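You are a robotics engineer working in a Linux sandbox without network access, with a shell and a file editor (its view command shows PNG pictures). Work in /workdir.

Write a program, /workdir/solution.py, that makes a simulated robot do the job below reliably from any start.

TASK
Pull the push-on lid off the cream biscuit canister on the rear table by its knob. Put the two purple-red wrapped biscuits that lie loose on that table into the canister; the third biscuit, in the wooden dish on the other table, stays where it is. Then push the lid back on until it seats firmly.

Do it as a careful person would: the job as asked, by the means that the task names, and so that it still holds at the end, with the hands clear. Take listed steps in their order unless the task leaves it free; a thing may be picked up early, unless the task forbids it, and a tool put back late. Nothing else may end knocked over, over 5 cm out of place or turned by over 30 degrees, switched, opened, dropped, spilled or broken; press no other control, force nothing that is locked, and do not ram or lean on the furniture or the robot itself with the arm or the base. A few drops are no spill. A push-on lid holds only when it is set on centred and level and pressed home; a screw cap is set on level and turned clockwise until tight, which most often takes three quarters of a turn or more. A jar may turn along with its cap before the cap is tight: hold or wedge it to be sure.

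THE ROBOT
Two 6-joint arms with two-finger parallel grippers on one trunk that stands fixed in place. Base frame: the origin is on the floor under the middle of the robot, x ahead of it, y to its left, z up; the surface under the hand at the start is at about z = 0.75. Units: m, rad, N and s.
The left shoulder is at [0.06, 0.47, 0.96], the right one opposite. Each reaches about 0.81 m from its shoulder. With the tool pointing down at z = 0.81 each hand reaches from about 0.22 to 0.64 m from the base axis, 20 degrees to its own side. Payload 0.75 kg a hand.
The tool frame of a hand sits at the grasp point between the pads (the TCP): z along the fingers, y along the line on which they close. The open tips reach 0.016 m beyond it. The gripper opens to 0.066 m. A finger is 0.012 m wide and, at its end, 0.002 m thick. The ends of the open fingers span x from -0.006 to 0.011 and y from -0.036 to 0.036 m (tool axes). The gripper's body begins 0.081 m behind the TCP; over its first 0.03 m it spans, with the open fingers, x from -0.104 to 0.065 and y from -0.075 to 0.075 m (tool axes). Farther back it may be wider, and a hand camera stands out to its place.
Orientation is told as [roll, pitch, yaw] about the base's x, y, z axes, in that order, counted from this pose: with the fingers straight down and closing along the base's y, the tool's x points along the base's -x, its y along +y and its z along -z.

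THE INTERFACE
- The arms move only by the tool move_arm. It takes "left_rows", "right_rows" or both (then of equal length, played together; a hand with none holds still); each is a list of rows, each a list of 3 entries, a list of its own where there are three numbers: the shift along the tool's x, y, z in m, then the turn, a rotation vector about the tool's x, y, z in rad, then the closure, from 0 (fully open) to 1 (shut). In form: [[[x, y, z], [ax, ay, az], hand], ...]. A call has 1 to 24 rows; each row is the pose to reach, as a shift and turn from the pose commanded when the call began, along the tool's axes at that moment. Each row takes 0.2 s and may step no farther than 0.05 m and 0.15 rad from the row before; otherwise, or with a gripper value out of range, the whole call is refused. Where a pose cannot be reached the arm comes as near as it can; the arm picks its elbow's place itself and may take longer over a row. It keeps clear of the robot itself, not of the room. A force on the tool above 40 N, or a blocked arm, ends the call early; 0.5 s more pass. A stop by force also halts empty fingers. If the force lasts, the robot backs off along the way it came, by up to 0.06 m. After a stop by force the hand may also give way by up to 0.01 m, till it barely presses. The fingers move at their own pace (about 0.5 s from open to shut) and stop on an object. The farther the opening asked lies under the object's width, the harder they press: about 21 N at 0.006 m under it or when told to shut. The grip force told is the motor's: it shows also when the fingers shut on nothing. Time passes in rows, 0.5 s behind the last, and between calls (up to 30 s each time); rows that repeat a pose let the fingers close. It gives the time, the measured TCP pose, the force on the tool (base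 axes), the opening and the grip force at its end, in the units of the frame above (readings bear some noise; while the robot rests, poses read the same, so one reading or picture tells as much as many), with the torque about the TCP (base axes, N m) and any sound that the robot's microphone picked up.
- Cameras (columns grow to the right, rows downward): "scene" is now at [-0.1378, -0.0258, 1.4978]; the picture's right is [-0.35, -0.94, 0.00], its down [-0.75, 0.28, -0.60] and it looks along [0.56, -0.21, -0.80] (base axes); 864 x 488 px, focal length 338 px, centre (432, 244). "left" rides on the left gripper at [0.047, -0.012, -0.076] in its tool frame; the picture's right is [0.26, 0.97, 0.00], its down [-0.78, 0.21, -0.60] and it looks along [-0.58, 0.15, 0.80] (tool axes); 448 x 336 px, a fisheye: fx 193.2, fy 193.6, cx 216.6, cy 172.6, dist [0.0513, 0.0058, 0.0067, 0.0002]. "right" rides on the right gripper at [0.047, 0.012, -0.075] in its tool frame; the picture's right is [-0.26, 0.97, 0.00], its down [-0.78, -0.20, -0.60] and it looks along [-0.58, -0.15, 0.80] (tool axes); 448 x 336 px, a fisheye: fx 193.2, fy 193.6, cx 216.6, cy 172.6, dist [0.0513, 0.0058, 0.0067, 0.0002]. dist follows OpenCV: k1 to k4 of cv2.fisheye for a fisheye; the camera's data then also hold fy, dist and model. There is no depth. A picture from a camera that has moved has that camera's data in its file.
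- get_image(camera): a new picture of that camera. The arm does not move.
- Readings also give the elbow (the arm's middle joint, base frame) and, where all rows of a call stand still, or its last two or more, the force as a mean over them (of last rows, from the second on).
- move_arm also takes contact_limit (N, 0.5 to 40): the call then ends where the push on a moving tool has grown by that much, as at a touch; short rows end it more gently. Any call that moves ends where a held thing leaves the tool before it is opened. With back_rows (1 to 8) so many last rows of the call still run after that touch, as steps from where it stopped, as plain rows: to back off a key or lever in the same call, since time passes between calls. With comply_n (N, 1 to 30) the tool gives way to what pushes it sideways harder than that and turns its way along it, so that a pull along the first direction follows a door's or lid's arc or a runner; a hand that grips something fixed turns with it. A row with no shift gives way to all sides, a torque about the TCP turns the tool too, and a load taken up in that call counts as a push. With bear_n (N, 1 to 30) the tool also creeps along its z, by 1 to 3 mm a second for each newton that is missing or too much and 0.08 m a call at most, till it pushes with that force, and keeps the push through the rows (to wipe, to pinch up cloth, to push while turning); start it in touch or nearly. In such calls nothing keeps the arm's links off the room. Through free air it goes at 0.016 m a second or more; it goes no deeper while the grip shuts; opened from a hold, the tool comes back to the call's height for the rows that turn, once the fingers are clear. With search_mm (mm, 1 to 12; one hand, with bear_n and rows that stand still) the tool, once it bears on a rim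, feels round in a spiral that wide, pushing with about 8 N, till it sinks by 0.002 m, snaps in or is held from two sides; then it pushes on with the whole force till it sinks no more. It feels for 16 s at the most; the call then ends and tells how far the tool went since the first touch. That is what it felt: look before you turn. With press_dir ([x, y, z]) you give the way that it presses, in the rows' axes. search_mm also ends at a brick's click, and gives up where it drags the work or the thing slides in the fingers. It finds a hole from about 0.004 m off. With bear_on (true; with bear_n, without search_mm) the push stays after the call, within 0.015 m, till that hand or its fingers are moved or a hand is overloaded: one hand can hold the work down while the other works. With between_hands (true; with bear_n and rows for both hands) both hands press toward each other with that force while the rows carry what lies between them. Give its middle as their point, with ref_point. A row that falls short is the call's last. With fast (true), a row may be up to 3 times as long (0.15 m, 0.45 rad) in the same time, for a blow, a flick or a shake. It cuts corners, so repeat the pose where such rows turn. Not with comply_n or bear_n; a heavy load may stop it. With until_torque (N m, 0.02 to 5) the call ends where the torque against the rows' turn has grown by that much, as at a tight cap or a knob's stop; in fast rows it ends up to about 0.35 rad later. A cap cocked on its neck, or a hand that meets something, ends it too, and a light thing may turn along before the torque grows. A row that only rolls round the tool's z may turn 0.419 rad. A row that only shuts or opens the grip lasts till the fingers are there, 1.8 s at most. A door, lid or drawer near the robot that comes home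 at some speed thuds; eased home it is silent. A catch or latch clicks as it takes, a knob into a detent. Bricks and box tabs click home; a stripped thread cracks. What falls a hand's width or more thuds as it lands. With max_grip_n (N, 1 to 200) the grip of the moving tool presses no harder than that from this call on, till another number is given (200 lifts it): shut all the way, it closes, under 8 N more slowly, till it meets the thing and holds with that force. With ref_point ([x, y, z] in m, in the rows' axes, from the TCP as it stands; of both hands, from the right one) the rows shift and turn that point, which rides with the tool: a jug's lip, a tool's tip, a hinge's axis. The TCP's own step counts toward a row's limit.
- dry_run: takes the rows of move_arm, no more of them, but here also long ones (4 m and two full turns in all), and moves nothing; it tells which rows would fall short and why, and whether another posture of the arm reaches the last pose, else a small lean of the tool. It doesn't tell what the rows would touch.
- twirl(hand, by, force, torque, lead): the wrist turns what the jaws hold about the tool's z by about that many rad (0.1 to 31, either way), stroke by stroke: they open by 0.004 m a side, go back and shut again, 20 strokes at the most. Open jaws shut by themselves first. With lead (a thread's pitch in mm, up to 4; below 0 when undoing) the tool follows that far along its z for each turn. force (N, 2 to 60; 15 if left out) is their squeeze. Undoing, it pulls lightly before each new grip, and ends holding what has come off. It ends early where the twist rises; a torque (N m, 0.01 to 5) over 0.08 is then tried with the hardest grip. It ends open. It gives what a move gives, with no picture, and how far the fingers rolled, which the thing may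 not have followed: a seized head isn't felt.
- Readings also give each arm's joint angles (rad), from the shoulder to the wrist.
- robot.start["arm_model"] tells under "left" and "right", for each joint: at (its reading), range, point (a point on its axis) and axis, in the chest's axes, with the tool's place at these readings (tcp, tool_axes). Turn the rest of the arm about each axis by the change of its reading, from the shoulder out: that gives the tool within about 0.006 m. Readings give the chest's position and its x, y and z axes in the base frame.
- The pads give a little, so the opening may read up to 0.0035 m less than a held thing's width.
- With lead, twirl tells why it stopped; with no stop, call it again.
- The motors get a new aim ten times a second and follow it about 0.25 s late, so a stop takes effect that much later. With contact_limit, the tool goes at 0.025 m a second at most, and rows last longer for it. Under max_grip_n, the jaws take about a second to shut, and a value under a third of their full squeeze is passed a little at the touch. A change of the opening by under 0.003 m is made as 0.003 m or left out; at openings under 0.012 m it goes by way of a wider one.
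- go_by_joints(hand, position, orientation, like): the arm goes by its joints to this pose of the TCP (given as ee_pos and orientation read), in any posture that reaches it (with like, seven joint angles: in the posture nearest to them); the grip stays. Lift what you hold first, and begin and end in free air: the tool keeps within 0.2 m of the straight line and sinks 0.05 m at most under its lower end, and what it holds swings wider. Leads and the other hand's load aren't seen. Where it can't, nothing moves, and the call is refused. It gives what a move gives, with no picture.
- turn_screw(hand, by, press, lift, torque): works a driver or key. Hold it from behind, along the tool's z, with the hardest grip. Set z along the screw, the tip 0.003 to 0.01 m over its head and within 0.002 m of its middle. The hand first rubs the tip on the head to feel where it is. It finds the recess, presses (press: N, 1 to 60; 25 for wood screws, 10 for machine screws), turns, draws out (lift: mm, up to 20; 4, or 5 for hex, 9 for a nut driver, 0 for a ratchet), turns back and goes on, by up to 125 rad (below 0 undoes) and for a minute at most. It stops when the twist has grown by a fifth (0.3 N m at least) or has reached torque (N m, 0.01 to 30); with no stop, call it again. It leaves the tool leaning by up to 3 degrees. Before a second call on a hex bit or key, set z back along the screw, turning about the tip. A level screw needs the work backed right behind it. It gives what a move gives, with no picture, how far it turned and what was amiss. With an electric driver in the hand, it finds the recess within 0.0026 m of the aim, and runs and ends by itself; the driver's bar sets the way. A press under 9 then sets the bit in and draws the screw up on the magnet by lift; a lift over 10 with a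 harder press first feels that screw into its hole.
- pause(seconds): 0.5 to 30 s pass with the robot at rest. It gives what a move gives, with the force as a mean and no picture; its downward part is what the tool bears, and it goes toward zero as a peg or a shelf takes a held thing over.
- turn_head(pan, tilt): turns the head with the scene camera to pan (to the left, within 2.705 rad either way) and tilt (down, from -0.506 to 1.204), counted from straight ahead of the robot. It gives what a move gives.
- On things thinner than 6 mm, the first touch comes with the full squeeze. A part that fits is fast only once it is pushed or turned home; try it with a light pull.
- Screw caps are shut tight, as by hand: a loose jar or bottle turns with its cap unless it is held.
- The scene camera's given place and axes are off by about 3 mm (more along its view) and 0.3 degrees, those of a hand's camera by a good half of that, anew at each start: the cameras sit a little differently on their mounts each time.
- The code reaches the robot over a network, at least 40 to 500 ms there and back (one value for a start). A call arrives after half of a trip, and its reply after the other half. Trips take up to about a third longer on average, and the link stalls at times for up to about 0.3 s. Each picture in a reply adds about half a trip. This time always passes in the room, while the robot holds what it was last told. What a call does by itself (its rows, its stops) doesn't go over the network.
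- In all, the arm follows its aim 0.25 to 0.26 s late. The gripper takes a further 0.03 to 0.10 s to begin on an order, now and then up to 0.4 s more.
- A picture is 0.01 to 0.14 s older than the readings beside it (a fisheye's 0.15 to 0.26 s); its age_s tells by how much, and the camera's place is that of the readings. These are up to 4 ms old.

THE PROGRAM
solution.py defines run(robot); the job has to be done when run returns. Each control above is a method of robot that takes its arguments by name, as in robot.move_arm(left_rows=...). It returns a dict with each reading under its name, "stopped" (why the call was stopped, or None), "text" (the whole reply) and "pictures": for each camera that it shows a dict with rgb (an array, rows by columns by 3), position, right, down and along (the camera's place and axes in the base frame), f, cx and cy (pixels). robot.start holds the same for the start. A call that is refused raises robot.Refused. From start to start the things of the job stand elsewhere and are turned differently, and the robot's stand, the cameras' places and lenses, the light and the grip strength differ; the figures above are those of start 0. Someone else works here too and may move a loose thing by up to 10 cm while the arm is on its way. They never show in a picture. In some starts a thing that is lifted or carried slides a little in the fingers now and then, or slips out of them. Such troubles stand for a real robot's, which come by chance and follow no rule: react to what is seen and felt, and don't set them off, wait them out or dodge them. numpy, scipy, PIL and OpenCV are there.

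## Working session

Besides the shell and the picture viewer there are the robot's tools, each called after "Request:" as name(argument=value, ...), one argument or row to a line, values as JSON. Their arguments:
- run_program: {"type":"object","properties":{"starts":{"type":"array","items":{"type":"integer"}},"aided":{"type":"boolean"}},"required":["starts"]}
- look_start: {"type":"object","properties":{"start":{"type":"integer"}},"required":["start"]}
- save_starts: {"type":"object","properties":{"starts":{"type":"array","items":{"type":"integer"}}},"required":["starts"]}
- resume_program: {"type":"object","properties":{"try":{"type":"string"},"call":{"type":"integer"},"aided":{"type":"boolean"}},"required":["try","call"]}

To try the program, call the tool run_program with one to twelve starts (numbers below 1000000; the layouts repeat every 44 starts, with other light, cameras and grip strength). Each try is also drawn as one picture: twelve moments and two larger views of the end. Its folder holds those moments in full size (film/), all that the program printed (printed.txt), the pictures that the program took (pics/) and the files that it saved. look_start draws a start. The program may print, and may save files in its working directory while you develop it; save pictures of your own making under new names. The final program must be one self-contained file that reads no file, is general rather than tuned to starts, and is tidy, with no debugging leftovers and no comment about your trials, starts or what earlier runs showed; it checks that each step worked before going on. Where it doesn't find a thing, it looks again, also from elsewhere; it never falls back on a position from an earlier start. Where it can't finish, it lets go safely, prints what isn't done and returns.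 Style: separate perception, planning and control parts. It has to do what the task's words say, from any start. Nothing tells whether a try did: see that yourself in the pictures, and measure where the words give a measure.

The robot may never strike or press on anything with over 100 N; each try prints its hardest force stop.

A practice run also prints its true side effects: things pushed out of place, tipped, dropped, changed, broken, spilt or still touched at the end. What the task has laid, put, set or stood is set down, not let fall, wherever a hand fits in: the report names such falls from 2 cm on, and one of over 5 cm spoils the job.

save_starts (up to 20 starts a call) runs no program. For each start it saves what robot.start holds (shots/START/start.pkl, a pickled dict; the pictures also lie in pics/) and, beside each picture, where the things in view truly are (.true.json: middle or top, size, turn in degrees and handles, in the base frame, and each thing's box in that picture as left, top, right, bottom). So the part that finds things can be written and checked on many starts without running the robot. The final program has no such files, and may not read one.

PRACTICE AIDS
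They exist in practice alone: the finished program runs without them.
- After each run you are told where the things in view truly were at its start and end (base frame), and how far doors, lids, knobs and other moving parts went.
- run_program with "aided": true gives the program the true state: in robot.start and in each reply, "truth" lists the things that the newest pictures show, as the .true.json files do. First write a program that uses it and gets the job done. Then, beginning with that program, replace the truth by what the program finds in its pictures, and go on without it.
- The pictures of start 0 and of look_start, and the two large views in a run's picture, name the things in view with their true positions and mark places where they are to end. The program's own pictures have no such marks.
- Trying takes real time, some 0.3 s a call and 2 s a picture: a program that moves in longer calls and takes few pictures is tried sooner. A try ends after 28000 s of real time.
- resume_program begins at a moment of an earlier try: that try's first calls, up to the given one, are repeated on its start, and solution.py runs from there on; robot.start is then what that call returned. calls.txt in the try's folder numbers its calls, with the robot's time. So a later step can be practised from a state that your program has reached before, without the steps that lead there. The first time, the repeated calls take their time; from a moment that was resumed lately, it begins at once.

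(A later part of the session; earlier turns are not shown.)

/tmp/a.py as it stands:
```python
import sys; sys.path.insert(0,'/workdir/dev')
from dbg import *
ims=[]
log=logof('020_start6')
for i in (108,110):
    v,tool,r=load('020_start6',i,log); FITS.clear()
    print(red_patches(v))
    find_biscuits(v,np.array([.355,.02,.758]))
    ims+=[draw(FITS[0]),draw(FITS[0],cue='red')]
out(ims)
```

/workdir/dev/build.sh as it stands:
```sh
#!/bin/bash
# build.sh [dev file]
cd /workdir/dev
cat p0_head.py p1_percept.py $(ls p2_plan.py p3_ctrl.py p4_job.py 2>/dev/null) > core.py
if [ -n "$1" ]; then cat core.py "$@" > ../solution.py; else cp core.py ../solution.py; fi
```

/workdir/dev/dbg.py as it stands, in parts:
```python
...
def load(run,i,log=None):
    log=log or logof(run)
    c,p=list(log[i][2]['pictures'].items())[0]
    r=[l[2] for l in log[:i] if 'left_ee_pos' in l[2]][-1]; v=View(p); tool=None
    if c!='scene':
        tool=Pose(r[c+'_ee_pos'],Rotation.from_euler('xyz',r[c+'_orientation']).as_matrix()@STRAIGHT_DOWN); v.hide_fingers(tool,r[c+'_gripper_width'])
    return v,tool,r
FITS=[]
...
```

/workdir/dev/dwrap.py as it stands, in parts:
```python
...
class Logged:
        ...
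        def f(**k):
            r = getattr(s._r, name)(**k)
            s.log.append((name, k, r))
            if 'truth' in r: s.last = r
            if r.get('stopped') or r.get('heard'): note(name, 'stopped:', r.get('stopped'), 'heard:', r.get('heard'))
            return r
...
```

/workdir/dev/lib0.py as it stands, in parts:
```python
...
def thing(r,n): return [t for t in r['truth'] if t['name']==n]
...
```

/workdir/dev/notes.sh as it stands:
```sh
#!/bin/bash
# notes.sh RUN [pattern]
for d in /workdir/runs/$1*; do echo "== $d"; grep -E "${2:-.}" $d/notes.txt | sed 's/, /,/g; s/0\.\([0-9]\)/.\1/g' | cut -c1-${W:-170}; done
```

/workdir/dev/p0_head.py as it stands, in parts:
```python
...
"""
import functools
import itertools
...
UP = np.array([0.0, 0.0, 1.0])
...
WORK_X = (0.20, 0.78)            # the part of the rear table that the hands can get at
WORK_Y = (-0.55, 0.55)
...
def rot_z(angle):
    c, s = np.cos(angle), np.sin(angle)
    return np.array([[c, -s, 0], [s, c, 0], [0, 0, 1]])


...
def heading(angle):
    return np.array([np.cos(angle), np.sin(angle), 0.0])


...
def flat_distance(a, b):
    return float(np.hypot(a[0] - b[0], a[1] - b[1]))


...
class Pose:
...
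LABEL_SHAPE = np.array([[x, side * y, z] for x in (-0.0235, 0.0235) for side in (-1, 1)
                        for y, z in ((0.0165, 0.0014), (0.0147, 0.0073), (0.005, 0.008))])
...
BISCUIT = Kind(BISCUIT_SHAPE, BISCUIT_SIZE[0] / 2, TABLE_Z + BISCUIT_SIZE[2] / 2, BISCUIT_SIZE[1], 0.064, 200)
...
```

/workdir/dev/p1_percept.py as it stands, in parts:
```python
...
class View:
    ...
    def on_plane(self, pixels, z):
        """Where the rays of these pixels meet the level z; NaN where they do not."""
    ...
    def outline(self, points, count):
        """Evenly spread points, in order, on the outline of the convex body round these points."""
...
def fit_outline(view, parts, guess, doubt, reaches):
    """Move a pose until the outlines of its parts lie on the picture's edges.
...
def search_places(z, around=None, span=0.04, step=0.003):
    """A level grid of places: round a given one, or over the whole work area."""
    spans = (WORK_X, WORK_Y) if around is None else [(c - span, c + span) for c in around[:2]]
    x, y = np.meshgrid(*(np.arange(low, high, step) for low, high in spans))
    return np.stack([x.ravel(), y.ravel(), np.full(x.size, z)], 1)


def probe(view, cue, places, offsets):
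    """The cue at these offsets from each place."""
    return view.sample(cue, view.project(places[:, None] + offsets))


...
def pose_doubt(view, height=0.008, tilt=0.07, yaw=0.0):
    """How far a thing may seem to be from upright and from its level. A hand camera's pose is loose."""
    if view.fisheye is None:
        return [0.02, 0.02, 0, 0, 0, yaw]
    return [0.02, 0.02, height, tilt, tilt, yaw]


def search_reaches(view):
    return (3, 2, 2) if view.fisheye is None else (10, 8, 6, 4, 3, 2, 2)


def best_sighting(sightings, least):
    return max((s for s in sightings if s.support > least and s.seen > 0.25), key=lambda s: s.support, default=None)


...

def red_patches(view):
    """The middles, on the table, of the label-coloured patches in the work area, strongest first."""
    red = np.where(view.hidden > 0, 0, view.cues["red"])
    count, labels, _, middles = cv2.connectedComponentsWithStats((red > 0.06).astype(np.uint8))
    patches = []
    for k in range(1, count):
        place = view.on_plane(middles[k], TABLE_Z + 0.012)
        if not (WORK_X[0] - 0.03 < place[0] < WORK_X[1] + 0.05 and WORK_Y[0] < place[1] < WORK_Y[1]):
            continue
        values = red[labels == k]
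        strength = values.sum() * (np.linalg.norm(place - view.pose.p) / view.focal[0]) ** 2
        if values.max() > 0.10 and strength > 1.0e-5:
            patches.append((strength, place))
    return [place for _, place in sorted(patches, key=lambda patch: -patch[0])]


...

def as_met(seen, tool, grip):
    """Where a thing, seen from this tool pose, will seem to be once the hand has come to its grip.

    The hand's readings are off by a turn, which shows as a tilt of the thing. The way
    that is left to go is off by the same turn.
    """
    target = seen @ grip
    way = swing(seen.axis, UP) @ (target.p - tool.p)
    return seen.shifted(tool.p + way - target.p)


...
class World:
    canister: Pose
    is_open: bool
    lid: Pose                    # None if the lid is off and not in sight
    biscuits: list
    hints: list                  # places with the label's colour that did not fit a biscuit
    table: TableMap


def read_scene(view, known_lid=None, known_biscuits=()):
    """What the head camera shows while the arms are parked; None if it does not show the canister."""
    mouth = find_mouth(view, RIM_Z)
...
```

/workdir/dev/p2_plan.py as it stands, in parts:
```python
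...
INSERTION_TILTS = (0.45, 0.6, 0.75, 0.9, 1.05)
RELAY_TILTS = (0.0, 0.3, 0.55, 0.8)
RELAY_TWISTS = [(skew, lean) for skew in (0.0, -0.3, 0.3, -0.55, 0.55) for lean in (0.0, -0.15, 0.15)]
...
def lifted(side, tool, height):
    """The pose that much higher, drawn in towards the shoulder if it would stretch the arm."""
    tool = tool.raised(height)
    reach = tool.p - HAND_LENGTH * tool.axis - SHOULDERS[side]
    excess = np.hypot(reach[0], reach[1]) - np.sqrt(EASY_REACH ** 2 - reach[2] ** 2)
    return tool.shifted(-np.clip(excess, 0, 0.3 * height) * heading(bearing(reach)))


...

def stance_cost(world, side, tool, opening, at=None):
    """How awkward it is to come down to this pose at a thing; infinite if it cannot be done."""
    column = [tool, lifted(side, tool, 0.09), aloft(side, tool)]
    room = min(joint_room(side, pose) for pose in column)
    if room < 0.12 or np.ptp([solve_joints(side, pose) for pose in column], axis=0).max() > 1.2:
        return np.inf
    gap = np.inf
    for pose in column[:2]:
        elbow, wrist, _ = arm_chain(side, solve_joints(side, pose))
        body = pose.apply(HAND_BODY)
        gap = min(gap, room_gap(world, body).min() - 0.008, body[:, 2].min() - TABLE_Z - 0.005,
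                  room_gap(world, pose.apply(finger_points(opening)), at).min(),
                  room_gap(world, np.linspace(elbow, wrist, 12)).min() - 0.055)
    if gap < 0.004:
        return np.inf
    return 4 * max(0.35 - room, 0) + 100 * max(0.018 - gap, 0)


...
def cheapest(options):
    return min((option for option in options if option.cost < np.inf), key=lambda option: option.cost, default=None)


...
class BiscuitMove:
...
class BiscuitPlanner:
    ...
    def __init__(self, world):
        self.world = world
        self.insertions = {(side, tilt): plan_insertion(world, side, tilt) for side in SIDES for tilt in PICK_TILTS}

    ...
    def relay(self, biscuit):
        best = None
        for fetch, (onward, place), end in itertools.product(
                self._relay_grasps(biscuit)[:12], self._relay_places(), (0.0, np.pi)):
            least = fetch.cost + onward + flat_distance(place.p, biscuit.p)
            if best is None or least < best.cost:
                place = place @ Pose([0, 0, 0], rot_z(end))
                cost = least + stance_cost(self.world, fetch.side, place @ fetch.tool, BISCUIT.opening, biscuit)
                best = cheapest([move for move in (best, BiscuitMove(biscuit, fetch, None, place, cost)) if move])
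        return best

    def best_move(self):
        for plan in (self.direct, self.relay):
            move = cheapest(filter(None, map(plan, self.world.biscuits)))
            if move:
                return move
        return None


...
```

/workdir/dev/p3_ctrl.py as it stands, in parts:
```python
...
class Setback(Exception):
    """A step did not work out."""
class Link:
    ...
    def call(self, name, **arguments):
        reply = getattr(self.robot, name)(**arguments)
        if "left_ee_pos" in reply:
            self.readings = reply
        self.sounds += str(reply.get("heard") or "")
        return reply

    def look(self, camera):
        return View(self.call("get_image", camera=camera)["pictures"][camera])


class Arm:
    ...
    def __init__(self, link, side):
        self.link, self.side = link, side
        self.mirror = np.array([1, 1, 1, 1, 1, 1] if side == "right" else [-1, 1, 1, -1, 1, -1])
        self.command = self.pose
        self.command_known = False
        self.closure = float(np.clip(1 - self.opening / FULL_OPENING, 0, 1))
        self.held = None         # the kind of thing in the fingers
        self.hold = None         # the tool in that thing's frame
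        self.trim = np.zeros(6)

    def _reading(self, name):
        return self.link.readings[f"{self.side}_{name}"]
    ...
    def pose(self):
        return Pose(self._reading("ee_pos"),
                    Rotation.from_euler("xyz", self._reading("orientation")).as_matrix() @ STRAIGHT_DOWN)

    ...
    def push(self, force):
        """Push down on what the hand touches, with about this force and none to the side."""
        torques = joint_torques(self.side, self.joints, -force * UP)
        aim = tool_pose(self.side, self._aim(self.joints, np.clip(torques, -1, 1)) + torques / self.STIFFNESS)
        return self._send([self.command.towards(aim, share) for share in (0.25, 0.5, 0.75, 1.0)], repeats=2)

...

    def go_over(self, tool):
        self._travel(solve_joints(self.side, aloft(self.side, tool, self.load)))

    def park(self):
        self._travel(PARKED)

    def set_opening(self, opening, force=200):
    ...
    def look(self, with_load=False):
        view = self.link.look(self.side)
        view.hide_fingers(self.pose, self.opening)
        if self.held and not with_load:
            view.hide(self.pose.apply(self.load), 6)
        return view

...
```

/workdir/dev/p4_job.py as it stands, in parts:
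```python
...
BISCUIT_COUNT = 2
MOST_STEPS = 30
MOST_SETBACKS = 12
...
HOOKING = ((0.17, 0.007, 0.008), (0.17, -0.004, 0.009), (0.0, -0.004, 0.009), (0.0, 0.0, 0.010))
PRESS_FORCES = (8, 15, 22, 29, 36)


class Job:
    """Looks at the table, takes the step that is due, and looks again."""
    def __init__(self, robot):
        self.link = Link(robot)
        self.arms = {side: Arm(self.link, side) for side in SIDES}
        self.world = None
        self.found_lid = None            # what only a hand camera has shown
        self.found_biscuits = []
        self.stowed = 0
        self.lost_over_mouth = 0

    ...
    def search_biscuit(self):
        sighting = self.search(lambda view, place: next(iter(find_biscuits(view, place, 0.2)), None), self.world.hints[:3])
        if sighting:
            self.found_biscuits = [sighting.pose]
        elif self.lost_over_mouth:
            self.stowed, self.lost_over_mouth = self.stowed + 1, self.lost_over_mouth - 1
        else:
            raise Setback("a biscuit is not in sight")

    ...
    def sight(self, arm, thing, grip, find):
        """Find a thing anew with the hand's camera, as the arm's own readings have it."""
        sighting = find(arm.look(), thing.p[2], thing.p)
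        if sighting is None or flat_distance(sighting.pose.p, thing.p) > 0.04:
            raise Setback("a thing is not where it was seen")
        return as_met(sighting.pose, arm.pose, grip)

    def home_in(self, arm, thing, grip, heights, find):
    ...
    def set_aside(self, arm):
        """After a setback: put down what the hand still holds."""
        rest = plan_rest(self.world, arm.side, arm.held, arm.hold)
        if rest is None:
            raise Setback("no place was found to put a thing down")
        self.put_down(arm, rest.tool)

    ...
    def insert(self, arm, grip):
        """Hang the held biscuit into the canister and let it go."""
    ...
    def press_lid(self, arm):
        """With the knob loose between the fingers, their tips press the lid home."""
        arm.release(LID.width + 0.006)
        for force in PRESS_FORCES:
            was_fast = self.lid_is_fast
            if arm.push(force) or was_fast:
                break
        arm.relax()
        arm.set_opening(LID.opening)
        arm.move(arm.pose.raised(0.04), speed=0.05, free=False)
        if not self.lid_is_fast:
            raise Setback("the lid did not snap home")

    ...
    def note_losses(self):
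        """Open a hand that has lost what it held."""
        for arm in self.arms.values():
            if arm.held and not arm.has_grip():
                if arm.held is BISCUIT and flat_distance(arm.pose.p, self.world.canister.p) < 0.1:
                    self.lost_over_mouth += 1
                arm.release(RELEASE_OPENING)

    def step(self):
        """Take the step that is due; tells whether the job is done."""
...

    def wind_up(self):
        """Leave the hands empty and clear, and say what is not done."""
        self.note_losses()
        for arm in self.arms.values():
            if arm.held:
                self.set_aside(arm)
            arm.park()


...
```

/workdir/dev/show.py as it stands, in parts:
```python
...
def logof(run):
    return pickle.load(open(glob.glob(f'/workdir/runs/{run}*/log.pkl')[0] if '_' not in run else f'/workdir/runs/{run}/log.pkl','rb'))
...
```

View /workdir/pics/sheet.png

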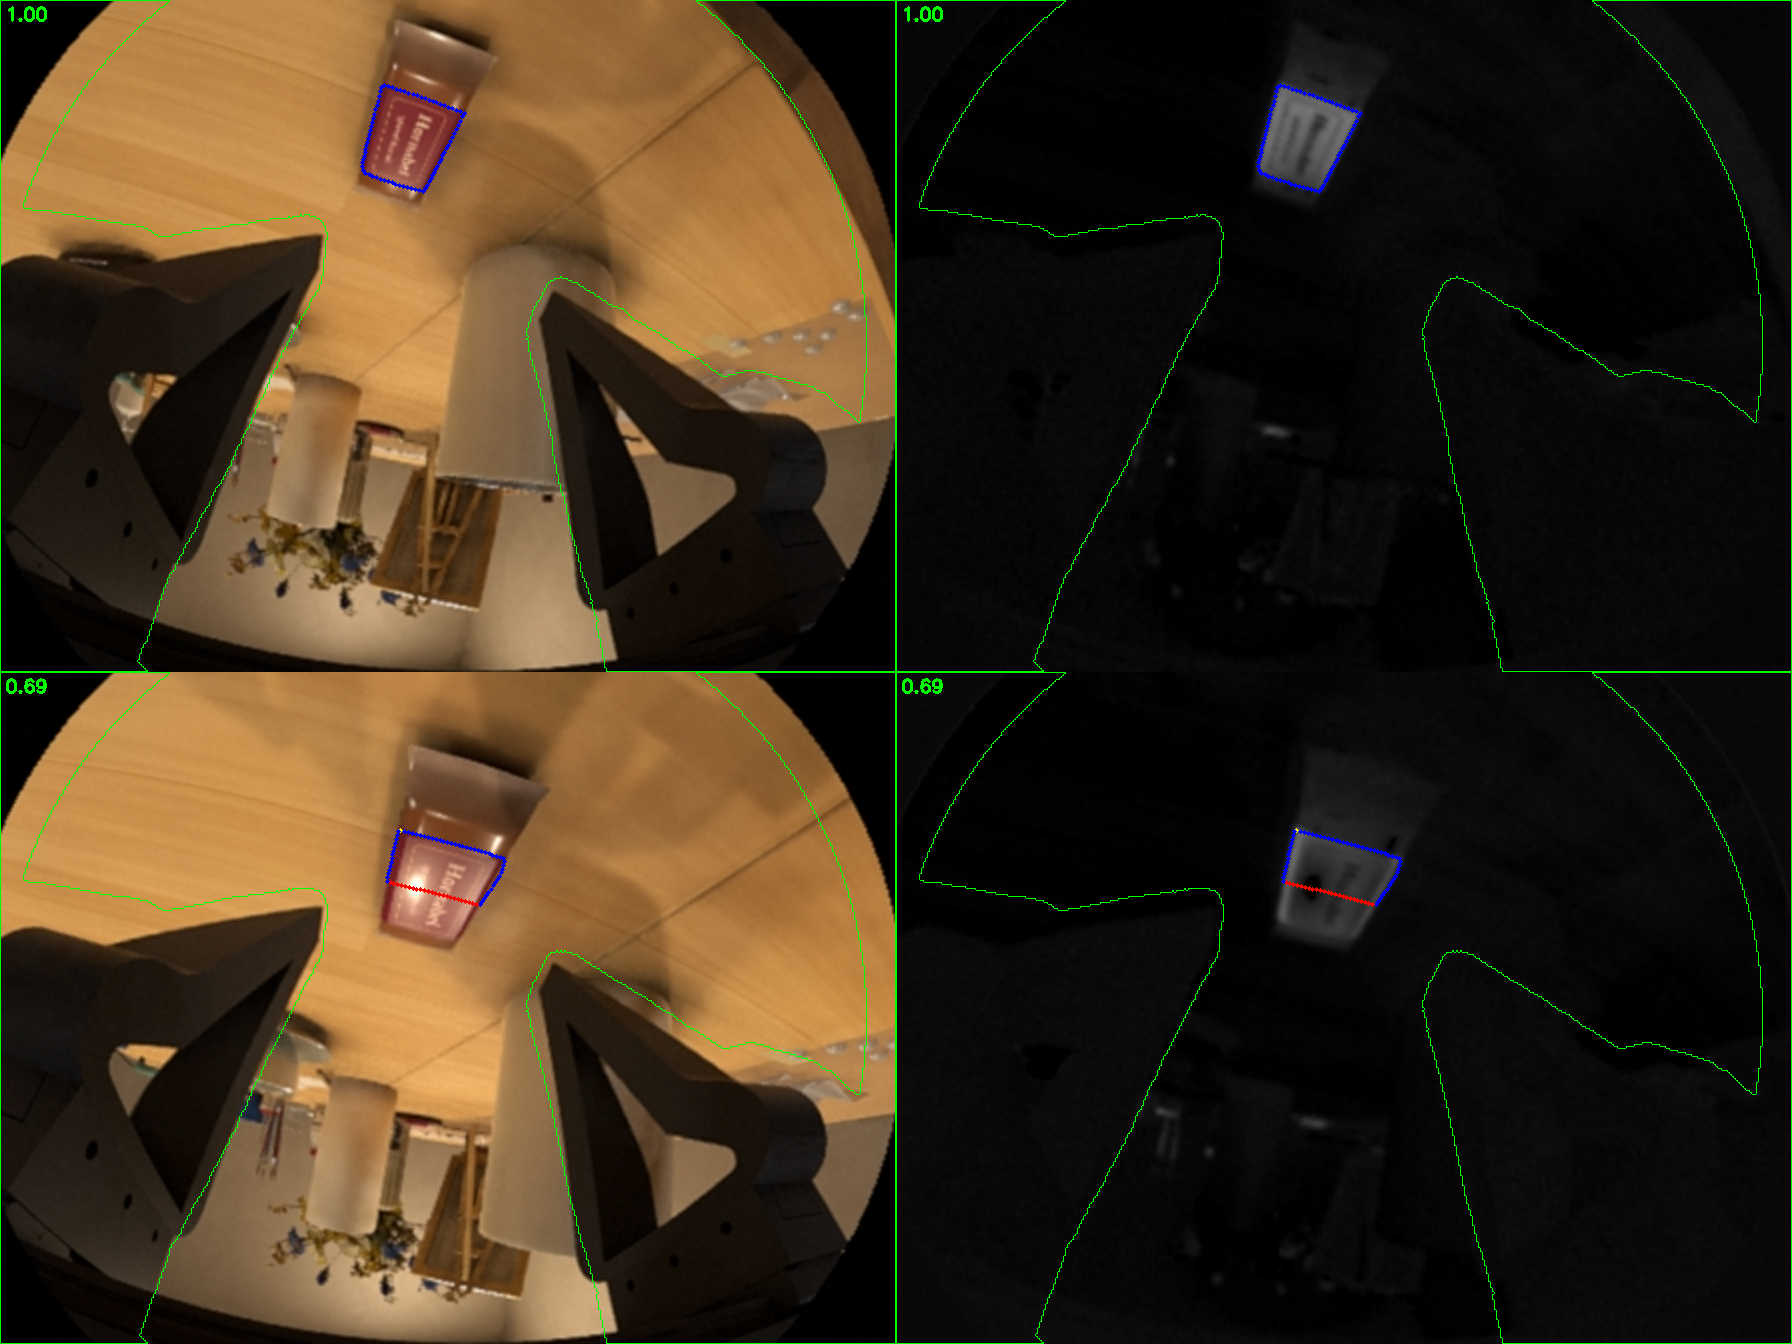

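```bash
cd /workdir/dev; W=200 ./notes.sh 020 'over |height|push|held|SETB|heard|lower' | grep -v "not where" | head -120
```

```text
== /workdir/runs/020_start4
 20 move_arm stopped: None heard: pop
 35 lower True sunk [-2.7 -.2 24.7] bis[.553,.009,.817]t0 lid[.533,-.4,.774]t1 wra[.438,-.112,.758]t0 wra[.485,.126,.758]t0
 64 lower False sunk [ 1.3  .1 89.7] bis[.553,.009,.817]t0 lid[.533,-.402,.772]t0 wra[.438,-.112,.758]t0 wra[.578,-.012,.885]t86
 69 lower False sunk [-.6 -.2 33.2] bis[.553,.009,.817]t0 lid[.533,-.402,.772]t0 wra[.438,-.112,.758]t0 wra[.583,-.002,.852]t86
102 lower False sunk [-.9 -.2 89.8] bis[.553,.01,.817]t0 wra[.566,.035,.889]t83 wra[.553,.009,.771]t165
107 lower False sunk [-.7 -.7 34.4] bis[.553,.01,.817]t0 lid[.533,-.402,.772]t0 wra[.57,.035,.855]t83 wra[.553,.009,.771]t165
136 fit_held_lid [.5467 .0082 .9335] tilt[-1.1  -7. ] yaw60 sup.67 seen.65 d[ .4 -.7  .2] 1.3
137 over lid[-13.   1.  28.] t7 can[.554,.009,.817] t0 read [-11.3  -.8  3.2]
142 move_arm stopped: None heard: snap
143 lower True sunk [-1.4 -.5  3.8] lid[ 0.  1. -1.] t1 can[.553,.009,.818] t0
143 height .2 lid[ 1.  1. -1.] t1 can[.553,.009,.818] t0
145 push 8 [-8.1,-8.1,7.7] lid[ 0.  0. -1.] t0 can[.553,.009,.818] t0
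== /workdir/runs/020_start5
 18 move_arm stopped: None heard: pop
 32 lower True sunk [-1.1  1.3 21.8] bis[.531,.191,.817]t0 lid[.319,.167,.772]t0 wra[.392,-.045,.758]t0 wra[.454,.365,.758]t0
 61 lower False sunk [-.1 -.5 88.6] bis[.531,.191,.817]t0 lid[.319,.167,.772]t0 wra[.536,.189,.875]t52 wra[.454,.365,.758]t0
 66 lower False sunk [ .7 -1.3 34.9] bis[.531,.191,.817]t0 lid[.319,.167,.772]t0 wra[.537,.19,.839]t51 wra[.454,.365,.758]t0
 85 SETBACK the left hand does not hold what it should
114 lower True sunk [-1.1  1.9 18.7] bis[.531,.191,.817]t0 lid[.319,.167,.772]t0 wra[.531,.191,.77]t12 wra[.437,.037,.76]t3
143 lower False sunk [ .3 -.7 88.2] bis[.531,.191,.817]t0 lid[.319,.167,.772]t0 wra[.531,.191,.77]t12 wra[.539,.188,.869]t62
148 lower False sunk [ .2  .3 34. ] bis[.531,.191,.817]t0 lid[.319,.167,.772]t0 wra[.531,.191,.77]t12 wra[.543,.189,.833]t62
178 fit_held_lid [.5196 .2009 .9314] tilt[-7.4  5.8] yaw65 sup.67 seen.76 d[-.6  .8  .3] .5
181 over lid[-13.  -1.  30.] t9 can[.531,.191,.817] t0 read [-11.7  -.5  3.5]
186 move_arm stopped: None heard: snap
187 move_arm stopped: None heard: pop
187 lower True sunk [-1.7  .3  4.3] lid[0. 0. 0.] t0 can[.531,.191,.817] t0
187 height -.3 lid[0. 0. 0.] t0 can[.531,.191,.817] t0
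188 move_arm stopped: None heard: snap
189 push 8 [-7.4,4.3,4.1] lid[0. 0. 0.] t0 can[.53,.191,.818] t0
== /workdir/runs/020_start6
 17 move_arm stopped: None heard: pop
 32 lower True sunk [-2.3 -1.2 25.1] bis[.428,.154,.817]t0 lid[.561,-.419,.772]t0 wra[.369,-.053,.758]t0 wra[.608,.282,.758]t0
 64 lower False sunk [ .9 -.5 89.9] bis[.428,.154,.817]t0 lid[.561,-.419,.772]t0 wra[.439,.157,.874]t50 wra[.608,.282,.758]t0
 69 lower False sunk [ .8  .9 33.8] bis[.428,.155,.818]t0 lid[.561,-.419,.772]t0 wra[.436,.156,.838]t50 wra[.608,.282,.758]t0
 99 lower True sunk [-2.   3.4 16.9] bis[.428,.155,.817]t0 lid[.561,-.419,.772]t0 wra[.351,.026,.758]t1
== /workdir/runs/020_start7
 17 move_arm stopped: None heard: pop
 30 lower True sunk [-2.1  .4 18.1] bis[.431,.036,.817]t0 lid[.562,.295,.772]t0 wra[.353,-.133,.758]t0 wra[.353,.173,.758]t0
 62 lower False sunk [ 0. -0. 89.] bis[.431,.036,.817]t0 lid[.562,.295,.772]t0 wra[.428,.051,.876]t68 wra[.353,.173,.758]t0
 67 lower False sunk [-1.3  .4 34.2] bis[.431,.036,.817]t0 lid[.562,.295,.772]t0 wra[.434,.052,.843]t68 wra[.353,.173,.758]t0
 99 lower False sunk [ .2 -1.6 91.3] bis[.431,.036,.817]t0 lid[.562,.295,.772]t0 wra[.431,.036,.77]t13 wra[.442,.033,.872]t48
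104 lower False sunk [-.3  .3 33.9] bis[.431,.036,.817]t0 lid[.562,.295,.772]t0 wra[.431,.036,.77]t13 wra[.441,.031,.837]t49
135 fit_held_lid [.4192 .033  .9402] tilt[-7.5 11.3] yaw-30 sup.65 seen.74 d[1.5 .4 1.1] .7
138 over lid[-13.  -0.  26.] t8 can[.431,.036,.817] t0 read [-12.2  -0.   29.7]
141 move_arm stopped: None heard: snap
144 lower True sunk [-1.9  1.8  3.2] lid[1. 0. 0.] t1 can[.431,.035,.818] t1
144 height .8 lid[1. 1. 0.] t1 can[.431,.035,.818] t1
146 push 8 [9.0,-9.4,13.6] lid[0. 0. 0.] t0 can[.431,.036,.817] t0
== /workdir/runs/020_start8
 17 move_arm stopped: None heard: pop
 31 lower True sunk [-2.8  0.  19.5] bis[.378,.122,.817]t0 lid[.622,.376,.774]t2 wra[.344,-.116,.758]t0 wra[.387,.291,.758]t0
 58 lower True sunk [-3.4  1.2 16.7] bis[.378,.122,.817]t0 lid[.622,.375,.772]t0 wra[.344,-.116,.758]t0 wra[.502,.347,.759]t2
 87 lower False sunk [-1.1 -.1 88.9] bis[.378,.122,.817]t0 lid[.622,.375,.772]t0 wra[.344,-.116,.758]t0 wra[.384,.117,.871]t61
 92 lower False sunk [ .1  .5 34.3] bis[.378,.122,.817]t0 lid[.622,.375,.772]t0 wra[.344,-.116,.758]t0 wra[.388,.117,.839]t60
121 lower True sunk [ .3  .1 18.1] bis[.377,.123,.817]t0 wra[.349,-.306,.758]t1 wra[.377,.123,.77]t12
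149 lower False sunk [ .5 -.1 88.8] bis[.377,.123,.817]t0 lid[.622,.375,.772]t0 wra[.389,.148,.895]t84 wra[.377,.123,.77]t12
154 lower False sunk [ .4  .3 35.1] bis[.377,.123,.817]t0 lid[.622,.375,.772]t0 wra[.378,.151,.859]t84 wra[.377,.123,.77]t12
184 fit_held_lid [.3692 .1339 .9323] tilt[-3.7 1.3] yaw-37 sup.79 seen.68 d[2.3 1.3 .6] .7
185 over lid[-13.  -0.  31.] t9 can[.377,.123,.817] t0 read [-11.    1.6  3.7]
189 move_arm stopped: None heard: snap
191 lower True sunk [-2.8  1.1  4.5] lid[ 0. -1. -1.] t1 can[.377,.122,.818] t0
191 height -.5 lid[ 1. -1. -1.] t1 can[.377,.122,.818] t0
193 push 8 [4.0,-3.8,9.2] lid[ 0.  0. -1.] t0 can[.377,.122,.818] t0
== /workdir/runs/020_start9
 17 move_arm stopped: None heard: pop
 31 lower True sunk [-1.   .2 24.6] bis[.541,-.133,.817]t0 lid[.41,-.42,.772]t0 wra[.407,-.156,.758]t0 wra[.521,.066,.758]t0
 60 lower False sunk [-.4  .7 88.9] bis[.541,-.133,.817]t0 lid[.41,-.42,.772]t0 wra[.546,-.121,.87]t69 wra[.521,.066,.758]t0
 65 lower False sunk [ .1  .6 34. ] bis[.541,-.133,.817]t0 lid[.41,-.42,.772]t0 wra[.544,-.119,.834]t69 wra[.521,.066,.758]t0
 97 lower True sunk [-2.1 -2.2 19.5] bis[.54,-.133,.817]t0 lid[.41,-.42,.772]t0 wra[.54,-.133,.769]t12 wra[.359,-.085,.758]t0
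125 lower False sunk [-.1 -.2 88.7] bis[.54,-.133,.817]t0 lid[.41,-.42,.772]t0 wra[.54,-.133,.769]t12 wra[.545,-.124,.872]t61
130 lower False sunk [ 0.  -.3 34.2] bis[.54,-.133,.817]t0 lid[.41,-.42,.772]t0 wra[.54,-.133,.769]t12 wra[.542,-.121,.836]t61
159 fit_held_lid [ .5334 -.1411  .9306] tilt[-4.8 -7. ] yaw73 sup.66 seen.73 d[1.7 .3 .6] 1.2
161 over lid[-13.  -1.  32.] t9 can[.54,-.133,.817] t0 read [-11.1  -.9  29.7]
165 move_arm stopped: None heard: snap
167 lower True sunk [-1.7 -.7  5.1] lid[0. 0. 0.] t0 can[.54,-.133,.817] t0
167 height -1.1 lid[0. 0. 0.] t0 can[.54,-.133,.817] t0
169 push 8 [3.9,3.3,9.3] lid[ 0.  0. -1.] t0 can[.54,-.133,.818] t0
```

```bash
cd /workdir/dev; python3 - <<'E'
import re
def sub(f,a,b):
    s=open(f).read(); assert s.count(a)==1,(f,a,s.count(a)); open(f,'w').write(s.replace(a,b))
s=open('p1_percept.py').read()
i=s.index('def red_patches'); j=s.index('def as_met')
s=s[:i]+'''def red_patches(view, z=BISCUIT.rest_z):
    """The middles of the label-coloured patches in the work area, strongest first, for biscuits at height z."""
    red = np.where(view.hidden > 0, 0, view.cues["red"])
    count, labels, _, middles = cv2.connectedComponentsWithStats((red > 0.06).astype(np.uint8))
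    patches = []
    for k in range(1, count):
        place = view.on_plane(middles[k], z + 0.004) - 0.004 * UP
        if not (WORK_X[0] - 0.03 < place[0] < WORK_X[1] + 0.05 and WORK_Y[0] < place[1] < WORK_Y[1]):
            continue
        values = red[labels == k]
        strength = values.sum() * (np.linalg.norm(place - view.pose.p) / view.focal[0]) ** 2
        if values.max() > 0.10 and strength > 1.0e-5:
            patches.append((strength, place))
    return [place for _, place in sorted(patches, key=lambda patch: -patch[0])]


def fit_label(view, patch, cue):
    """Two fits of the biscuit whose label shows at this place: the likeliest one, and one across it."""
    places = search_places(patch[2], patch, 0.026, 0.002)
    top = np.array([[x, y, 0.007] for x in (-0.019, -0.010, 0, 0.010, 0.019) for y in (-0.011, 0, 0.011)])
    guesses = []
    for yaw in np.arange(0, np.pi, np.pi / 18):
        R = rot_z(yaw)
        border = view.outline(patch + (LABEL_SHAPE * [1.15, 1.25, 1]) @ R.T, 24) - patch
        inside = np.nan_to_num(np.clip(probe(view, cue, places, top @ R.T), 0, 0.2), nan=0.06)
        outside = np.nan_to_num(np.clip(probe(view, cue, places, border), 0, 0.2))
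        scores = inside.mean(1) - 1.2 * outside.mean(1)
        guesses.append((scores.max(), Pose(places[np.argmax(scores)], R)))
    guesses = [pose for _, pose in sorted(guesses, key=lambda guess: -guess[0])]
    across = next(pose for pose in guesses if abs(np.cos(pose.yaw - guesses[0].yaw)) < 0.6)
    return [fit_outline(view, [(LABEL_SHAPE, cue, 0.04, 80)], guess,
                        pose_doubt(view, tilt=0.05, yaw=0.3), search_reaches(view)) for guess in (guesses[0], across)]


def find_biscuits(view, z=BISCUIT.rest_z, around=None, span=0.06):
    """The biscuits that lie in the work area, or near a place. Glare can turn a label white."""
    found = []
    for patch in red_patches(view, z):
        if around is not None and flat_distance(patch, around) > span:
            continue
        if all(flat_distance(patch, other.pose.p) > 0.04 for other in found):
            tries = fit_label(view, patch, "red")
            if not best_sighting(tries, 0.8):
                tries += fit_label(view, patch, "glossy red")
            found += filter(None, [best_sighting(tries, 0.55)])
    return found


def find_biscuit(view, z, around, yaw):
    """The biscuit that lies near this place at about this turn; either end may be its front."""
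    for sighting in find_biscuits(view, z, around):
        along = sighting.pose.R[:, 0] @ heading(yaw)
        if abs(along) > 0.95:
            return replace(sighting, pose=sighting.pose @ Pose([0, 0, 0], rot_z(np.pi * (along < 0))))
    return None


'''+s[j:]
open('p1_percept.py','w').write(s)
sub('p1_percept.py','''    table: TableMap


''','''    table: TableMap
    mishaps: tuple = ()          # the side and the tool's pose of each try that went wrong


''')
sub('p2_plan.py','''def stance_cost(world, side, tool, opening, at=None):''','''def mishap_cost(world, side, tool):
    """What has gone wrong once is tried another way the next time, if there is one."""
    return sum(2 * np.exp((np.trace(tool.R.T @ tried.R) - 3) / 0.06) for hand, tried in world.mishaps
               if hand == side and flat_distance(tool.p, tried.p) < 0.12)


def stance_cost(world, side, tool, opening, at=None):''')
sub('p2_plan.py','''100 * max(0.018 - gap, 0)
''','''100 * max(0.018 - gap, 0) + mishap_cost(world, side, tool)
''')
sub('p2_plan.py','''        for plan in (self.direct, self.relay):
            move = cheapest(filter(None, map(plan, self.world.biscuits)))
            if move:
                return move
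        return None
''','''        move = cheapest(map(self.direct, self.world.biscuits))
        if move and move.cost < RELAY_COST:
            return move
        return cheapest([move, *map(self.relay, self.world.biscuits)])
''')
sub('p2_plan.py','''    return min((option for option in options if option.cost < np.inf), key=lambda option: option.cost, default=None)''',
'''    feasible = [option for option in options if option and option.cost < np.inf]
    return min(feasible, key=lambda option: option.cost, default=None)''')
sub('p2_plan.py','''least = fetch.cost + onward +''','''least = RELAY_COST + fetch.cost + onward +''')
sub('p2_plan.py','''best = cheapest([move for move in (best, BiscuitMove(biscuit, fetch, None, place, cost)) if move])''','''best = cheapest([best, BiscuitMove(biscuit, fetch, None, place, cost)])''')
sub('p2_plan.py','''RELAY_TILTS =''','''RELAY_COST = 5.0
RELAY_TILTS =''')
sub('p3_ctrl.py','''        self.trim = np.zeros(6)

''','''        self.goal = None         # the pose that the hand is on its way to, or is working at
        self.trim = np.zeros(6)

''')
sub('p3_ctrl.py','''    def go_over(self, tool):
''','''    def go_over(self, tool):
        self.goal = tool
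''')
sub('p3_ctrl.py','''    def park(self):
''','''    def park(self):
        self.goal = None
''')
sub('p4_job.py','''        self.stowed = 0
''','''        self.mishaps = []
        self.stowed = 0
''')
sub('p4_job.py','''self.world = world
''','''self.world = replace(world, mishaps=tuple(self.mishaps))
''')
sub('p4_job.py','''find_biscuits(view, place, 0.2)''','''find_biscuits(view, around=place, span=0.2)''')
sub('p4_job.py','''        sighting = find(arm.look(), thing.p[2], thing.p)
        if sighting is None or''','''        sighting = find(arm.look(), thing.p[2], thing.p)
        if sighting is None:
            arm.move(lifted(arm.side, arm.pose, 0.03))
            sighting = find(arm.look(), thing.p[2], thing.p)
        if sighting is None or''')
sub('p4_job.py','''        """Find a thing anew with the hand's camera, as the arm's own readings have it."""''','''        """Find a thing anew with the hand's camera, from higher up if need be, as the arm's readings have it."""''')
sub('p4_job.py','''if arm.push(force) or was_fast:''','''if arm.push(force) or (was_fast and force >= FIRM_PRESS):''')
sub('p4_job.py','''PRESS_FORCES = (8, 15, 22, 29, 36)
''','''PRESS_FORCES = (8, 15, 22, 29, 36)
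FIRM_PRESS = 15
''')
s=open('p4_job.py').read()
i=s.index('    def wind_up(self):')
s=s[:i]+'''    def note_mishap(self):
        self.mishaps += [(arm.side, arm.goal) for arm in self.arms.values() if arm.goal]

    def wind_up(self):
        """Leave the hands empty and clear, as far as that can be done."""
        for arm in self.arms.values():
            with contextlib.suppress(Setback):
                self.note_losses()
                if arm.held:
                    self.set_aside(arm)
                arm.park()

    def shortfall(self):
        """What is not done, in words."""
        left_out = max(BISCUIT_COUNT - self.stowed, 0)
        biscuits = f"{left_out} of the biscuits did not get into the canister, and " if left_out else ""
        return biscuits + "the lid has not been pushed home over both biscuits"


def run(robot):
    job = Job(robot)
    setbacks = 0
    for _ in range(MOST_STEPS):
        try:
            if job.step():
                print("Done: both biscuits are in the canister, and the lid has snapped home.")
                return
        except Setback as setback:
            print(f"Setback: {setback}.")
            job.note_mishap()
            setbacks += 1
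            if setbacks >= MOST_SETBACKS:
                break
    job.wind_up()
    print(f"Not done: {job.shortfall()}.")
'''
open('p4_job.py','w').write(s)
sub('p0_head.py','import functools','import contextlib\nimport functools')
sub('p3_ctrl.py','''        reply = getattr(self.robot, name)(**arguments)
''','''        try:
            reply = getattr(self.robot, name)(**arguments)
        except self.robot.Refused as refusal:
            raise Setback(f"{name} was refused ({refusal})") from refusal
''')
E
./build.sh dwrap.py; python3 /tmp/a.py >/dev/null; cat t_scene.py t_plan.py t_false.py
```

```text
import pickle,json,time,sys
from core import *
np.set_printoptions(precision=0,suppress=True)
D=pickle.load(open('survey.pkl','rb'))
for s in sorted(D):
    pic,th=D[s]
    t0=time.time(); v=View(pic); L=find_lid(v,RIM_Z)
    lid=[t for t in th if t['name']=='lid'][0]
    o=f'{s} '+('nolid' if L is None else f"{(L.pose.p-lid['centre'])[:2]*1000} {L.support:.2f}")
    if L: v.hide(np.vstack([L.pose.apply(CAN_SHAPE),L.pose.apply(LID_SHAPE),L.pose.apply(KNOB_SHAPE)]),1)
    for b in find_biscuits(v):
        t=min([t for t in th if 'wrapped' in t['name']],key=lambda t:flat_distance(t['centre'],b.pose.p))
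        o+=f" | {(b.pose.p-t['centre'])[:2]*1000} {(np.degrees(b.pose.yaw)-t['yaw']+90)%180-90:.0f} {b.support:.2f} {b.seen:.1f}"
    print(o,'%.1fs'%(time.time()-t0))
import pickle,json,time,sys,dataclasses
from core import *
np.set_printoptions(precision=2,suppress=True)
D=pickle.load(open('survey.pkl','rb'))
def tl(g): return round(np.degrees(angle_between(g.tool.axis,-UP)))
for s in (map(int,sys.argv[1].split(',')) if len(sys.argv)>1 else sorted(D)):
    pic,th=D[s]; t0=time.time()
    tb=[Pose(t['centre'],rot_z(np.radians(t['yaw']))) for t in th if 'wrapped' in t['name'] and t['centre'][0]<.9]
    W=read_scene(View(pic),None,tb)
    m=plan_opening(W)
    if not m: print(s,'no lid plan'); continue
    o=f'{s} lid {m.fetch.side[0]}{tl(m.fetch)} {m.leave.tool.p[:2]} {m.fetch.cost:.1f}/{m.cost:.1f}'
    W.lid=Pose((m.leave.tool@m.fetch.tool.inverse()).p); W.is_open=True; P=BiscuitPlanner(W)
    c=plan_closing(W); o+=' cl '+(f'{c.fetch.side[0]}{tl(c.leave)} {c.cost:.1f}' if c else 'NONE')
    for b in W.biscuits:
        d=P.direct(b)
        if d: o+=f' | D {d.fetch.side[0]}{tl(d.fetch)} c{d.fetch.cost:.1f} ins {tl(d.insertion)} z{d.insertion.tool.p[2]*1000:.0f} c{d.insertion.cost:.1f}'
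        else:
            d=P.relay(b)
            o+=' | NONE' if not d else f' | R {d.fetch.side[0]}{tl(d.fetch)} c{d.fetch.cost:.1f} {d.place.p[:2]} c{d.cost:.1f}'
    print(o,'%.0fs'%(time.time()-t0))
from dbg import *
import pickle
D=pickle.load(open('survey.pkl','rb')); o=[]
for s in sorted(D):
    pic,th=D[s]; v=View(pic); L=find_lid(v,RIM_Z)
    v.hide(np.vstack([L.pose.apply(CAN_SHAPE),L.pose.apply(WHOLE_LID)]),2)
    r=[]
    for f in (lambda: find_lid(v,RIM_Z),lambda: find_lid(v,TABLE_Z+LID_SKIRT),lambda: find_mouth(View(pic),RIM_Z)):
        FITS.clear(); f(); r.append(max([round(float(x[2].support),2) for x in FITS if x[2].seen>.25],default=0))
    o.append(r)
print(np.array(o).T)Traceback (most recent call last):
  File "/tmp/a.py", line 9, in <module>
    ims+=[draw(FITS[0]),draw(FITS[0],cue='red')]
               ~~~~^^^
IndexError: list index out of range
```

```bash
cd /workdir/dev; python3 - <<'E'
def sub(f,a,b):
    s=open(f).read(); assert s.count(a)==1,(f,a,s.count(a)); open(f,'w').write(s.replace(a,b))
sub('p4_job.py','mishaps=tuple(self.mishaps)','mishaps=self.mishaps')
sub('p4_job.py','''        for arm in self.arms.values():
            with contextlib.suppress(Setback):
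                self.note_losses()
                if arm.held:
                    self.set_aside(arm)
                arm.park()
''','''        for _ in range(3):
            try:
                self.note_losses()
                for arm in self.arms.values():
                    if arm.held:
                        self.set_aside(arm)
                    arm.park()
                return
            except Setback:
                self.note_mishap()
''')
sub('p0_head.py','import contextlib\n','')
E
./build.sh dwrap.py
cat > /tmp/a.py <<'E'
import sys; sys.path.insert(0,'/workdir/dev')
from dbg import *
log=logof('020_start6')
for i in (108,110,120):
  for z in (.758,.772):
    v,tool,r=load('020_start6',i,log); FITS.clear()
    s=find_biscuit(v,z,np.array([.355,.02,.758]),0.)
    print(i,z,s and (s.pose.p,s.pose.yaw,s.support),[round(f[2].support,2) for f in FITS])
E
python3 /tmp/a.py; python3 t_scene.py
```

```text
108 0.758 (array([0.3595, 0.0119, 0.7722]), np.float64(0.01938199879525482), np.float64(1.0)) [np.float64(1.0), np.float64(0.49)]
108 0.772 (array([0.3592, 0.0119, 0.7725]), np.float64(0.01988813974051961), np.float64(1.0)) [np.float64(1.0), np.float64(0.41)]
110 0.758 None [np.float64(0.69), np.float64(0.46), np.float64(0.66), np.float64(0.32)]
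110 0.772 (array([0.3548, 0.0091, 0.771 ]), np.float64(0.008676015075385872), np.float64(0.9)) [np.float64(0.9), np.float64(0.11)]
120 0.758 (array([0.3555, 0.009 , 0.7704]), np.float64(0.006161633763314735), np.float64(0.9)) [np.float64(0.68), np.float64(0.29), np.float64(0.65), np.float64(0.9)]
120 0.772 (array([0.3548, 0.009 , 0.771 ]), np.float64(0.0086802497182072), np.float64(0.9)) [np.float64(0.9), np.float64(0.36)]
0 [-4. -5.] 1.00 | [-1. -5.] -0 1.00 1.0 | [-1. -5.] -1 0.99 1.0 0.8s
1 [-6. -1.] 0.90 | [-5. -1.] 2 1.00 1.0 | [-4.  1.] 1 1.00 1.0 0.6s
2 [-6.  1.] 0.88 | [-2.  3.] -1 1.00 1.0 | [-1. -1.] 1 0.99 1.0 0.6s
3 [ 6. -1.] 0.90 | [ 4. -2.] -1 1.00 1.0 | [6. 1.] -0 0.97 1.0 0.7s
4 [-4.  2.] 0.92 | [-0.  1.] 0 1.00 1.0 | [-1.  1.] 0 1.00 1.0 0.6s
5 [11. -1.] 0.94 | [ 8. -1.] 0 1.00 1.0 | [ 7. -4.] 1 0.96 1.0 0.6s
6 [-3.  2.] 0.90 | [-2.  4.] 1 1.00 1.0 | [-3. -0.] -3 0.97 1.0 0.7s
7 [ 3. -2.] 0.97 | [ 3. -4.] 0 1.00 1.0 | [ 3. -1.] -1 1.00 1.0 0.6s
8 [4. 1.] 0.95 | [ 6. -0.] 2 1.00 1.0 | [3. 1.] 2 1.00 1.0 0.6s
9 [-3.  4.] 0.87 | [-2.  3.] 0 0.99 1.0 | [-0.  5.] 1 1.00 1.0 0.6s
10 [2. 4.] 0.87 | [-0.  4.] 0 1.00 1.0 | [4. 8.] -0 1.00 1.0 0.7s
11 [-6. -6.] 0.92 | [-5. -7.] -1 1.00 1.0 | [-6. -7.] -1 1.00 1.0 0.6s
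12 [ 4. -2.] 0.89 | [ 7. -3.] 1 0.99 1.0 | [ 3. -6.] -2 0.97 1.0 0.6s
13 [-6. -0.] 0.87 | [-5. -1.] 3 1.00 1.0 | [-6. -1.] -0 1.00 1.0 0.7s
14 [5. 0.] 0.89 | [ 5. -0.] 2 1.00 1.0 | [8. 1.] 0 0.99 1.0 0.6s
15 [-2.  3.] 0.88 | [1. 3.] 1 0.95 1.0 | [1. 3.] -1 1.00 1.0 0.6s
16 [ 3. -1.] 0.92 | [ 1. -2.] 1 1.00 1.0 | [ 5. -1.] 0 1.00 1.0 0.6s
17 [-3.  3.] 0.95 | [-0.  4.] -0 1.00 1.0 | [-4.  7.] 1 1.00 1.0 0.7s
18 [-3. -4.] 0.91 | [ 1. -5.] -0 1.00 1.0 | [ 0. -5.] -0 1.00 1.0 0.6s
19 [ 7. -0.] 0.92 | [ 7. -3.] 1 1.00 1.0 | [6. 2.] -0 0.97 1.0 0.6s
20 [-5.  6.] 0.95 | [-3.  6.] -0 0.99 1.0 | [-2.  6.] 0 0.96 1.0 0.6s
21 [-4.  1.] 0.95 | [-2.  0.] 0 1.00 1.0 | [-2.  1.] 0 1.00 1.0 0.6s
22 [1. 2.] 0.92 | [-1.  2.] -1 1.00 1.0 | [3. 3.] 2 1.00 0.5 0.6s
23 [4. 3.] 0.95 | [3. 2.] -2 1.00 1.0 | [6. 5.] -0 0.96 1.0 0.5s
24 [ 1. -0.] 0.89 | [0. 2.] 1 0.86 1.0 | [-0.  0.] -1 1.00 1.0 0.6s
25 [ 9. -1.] 0.96 | [ 9. -2.] 0 1.00 1.0 | [9. 1.] 1 1.00 1.0 0.6s
26 [-4.  0.] 0.83 | [-2. -1.] 2 0.99 1.0 | [-3. -0.] -0 1.00 1.0 0.6s
27 [-1.  7.] 0.94 | [0. 9.] 0 1.00 1.0 | [-1.  7.] -1 0.99 1.0 0.6s
28 [8. 5.] 0.98 | [10.  3.] -0 1.00 1.0 | [10.  7.] 0 1.00 1.0 0.6s
29 [-1.  0.] 0.78 | [ 2. -1.] 1 1.00 1.0 | [-6. -2.] -8 0.96 1.0 0.6s
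30 [-3. -0.] 0.94 | [-2.  1.] -2 1.00 1.0 | [-2. -1.] -0 1.00 1.0 0.6s
31 [ 7. -1.] 0.92 | [ 8. -4.] -1 1.00 1.0 | [6. 1.] 1 1.00 1.0 0.7s
```

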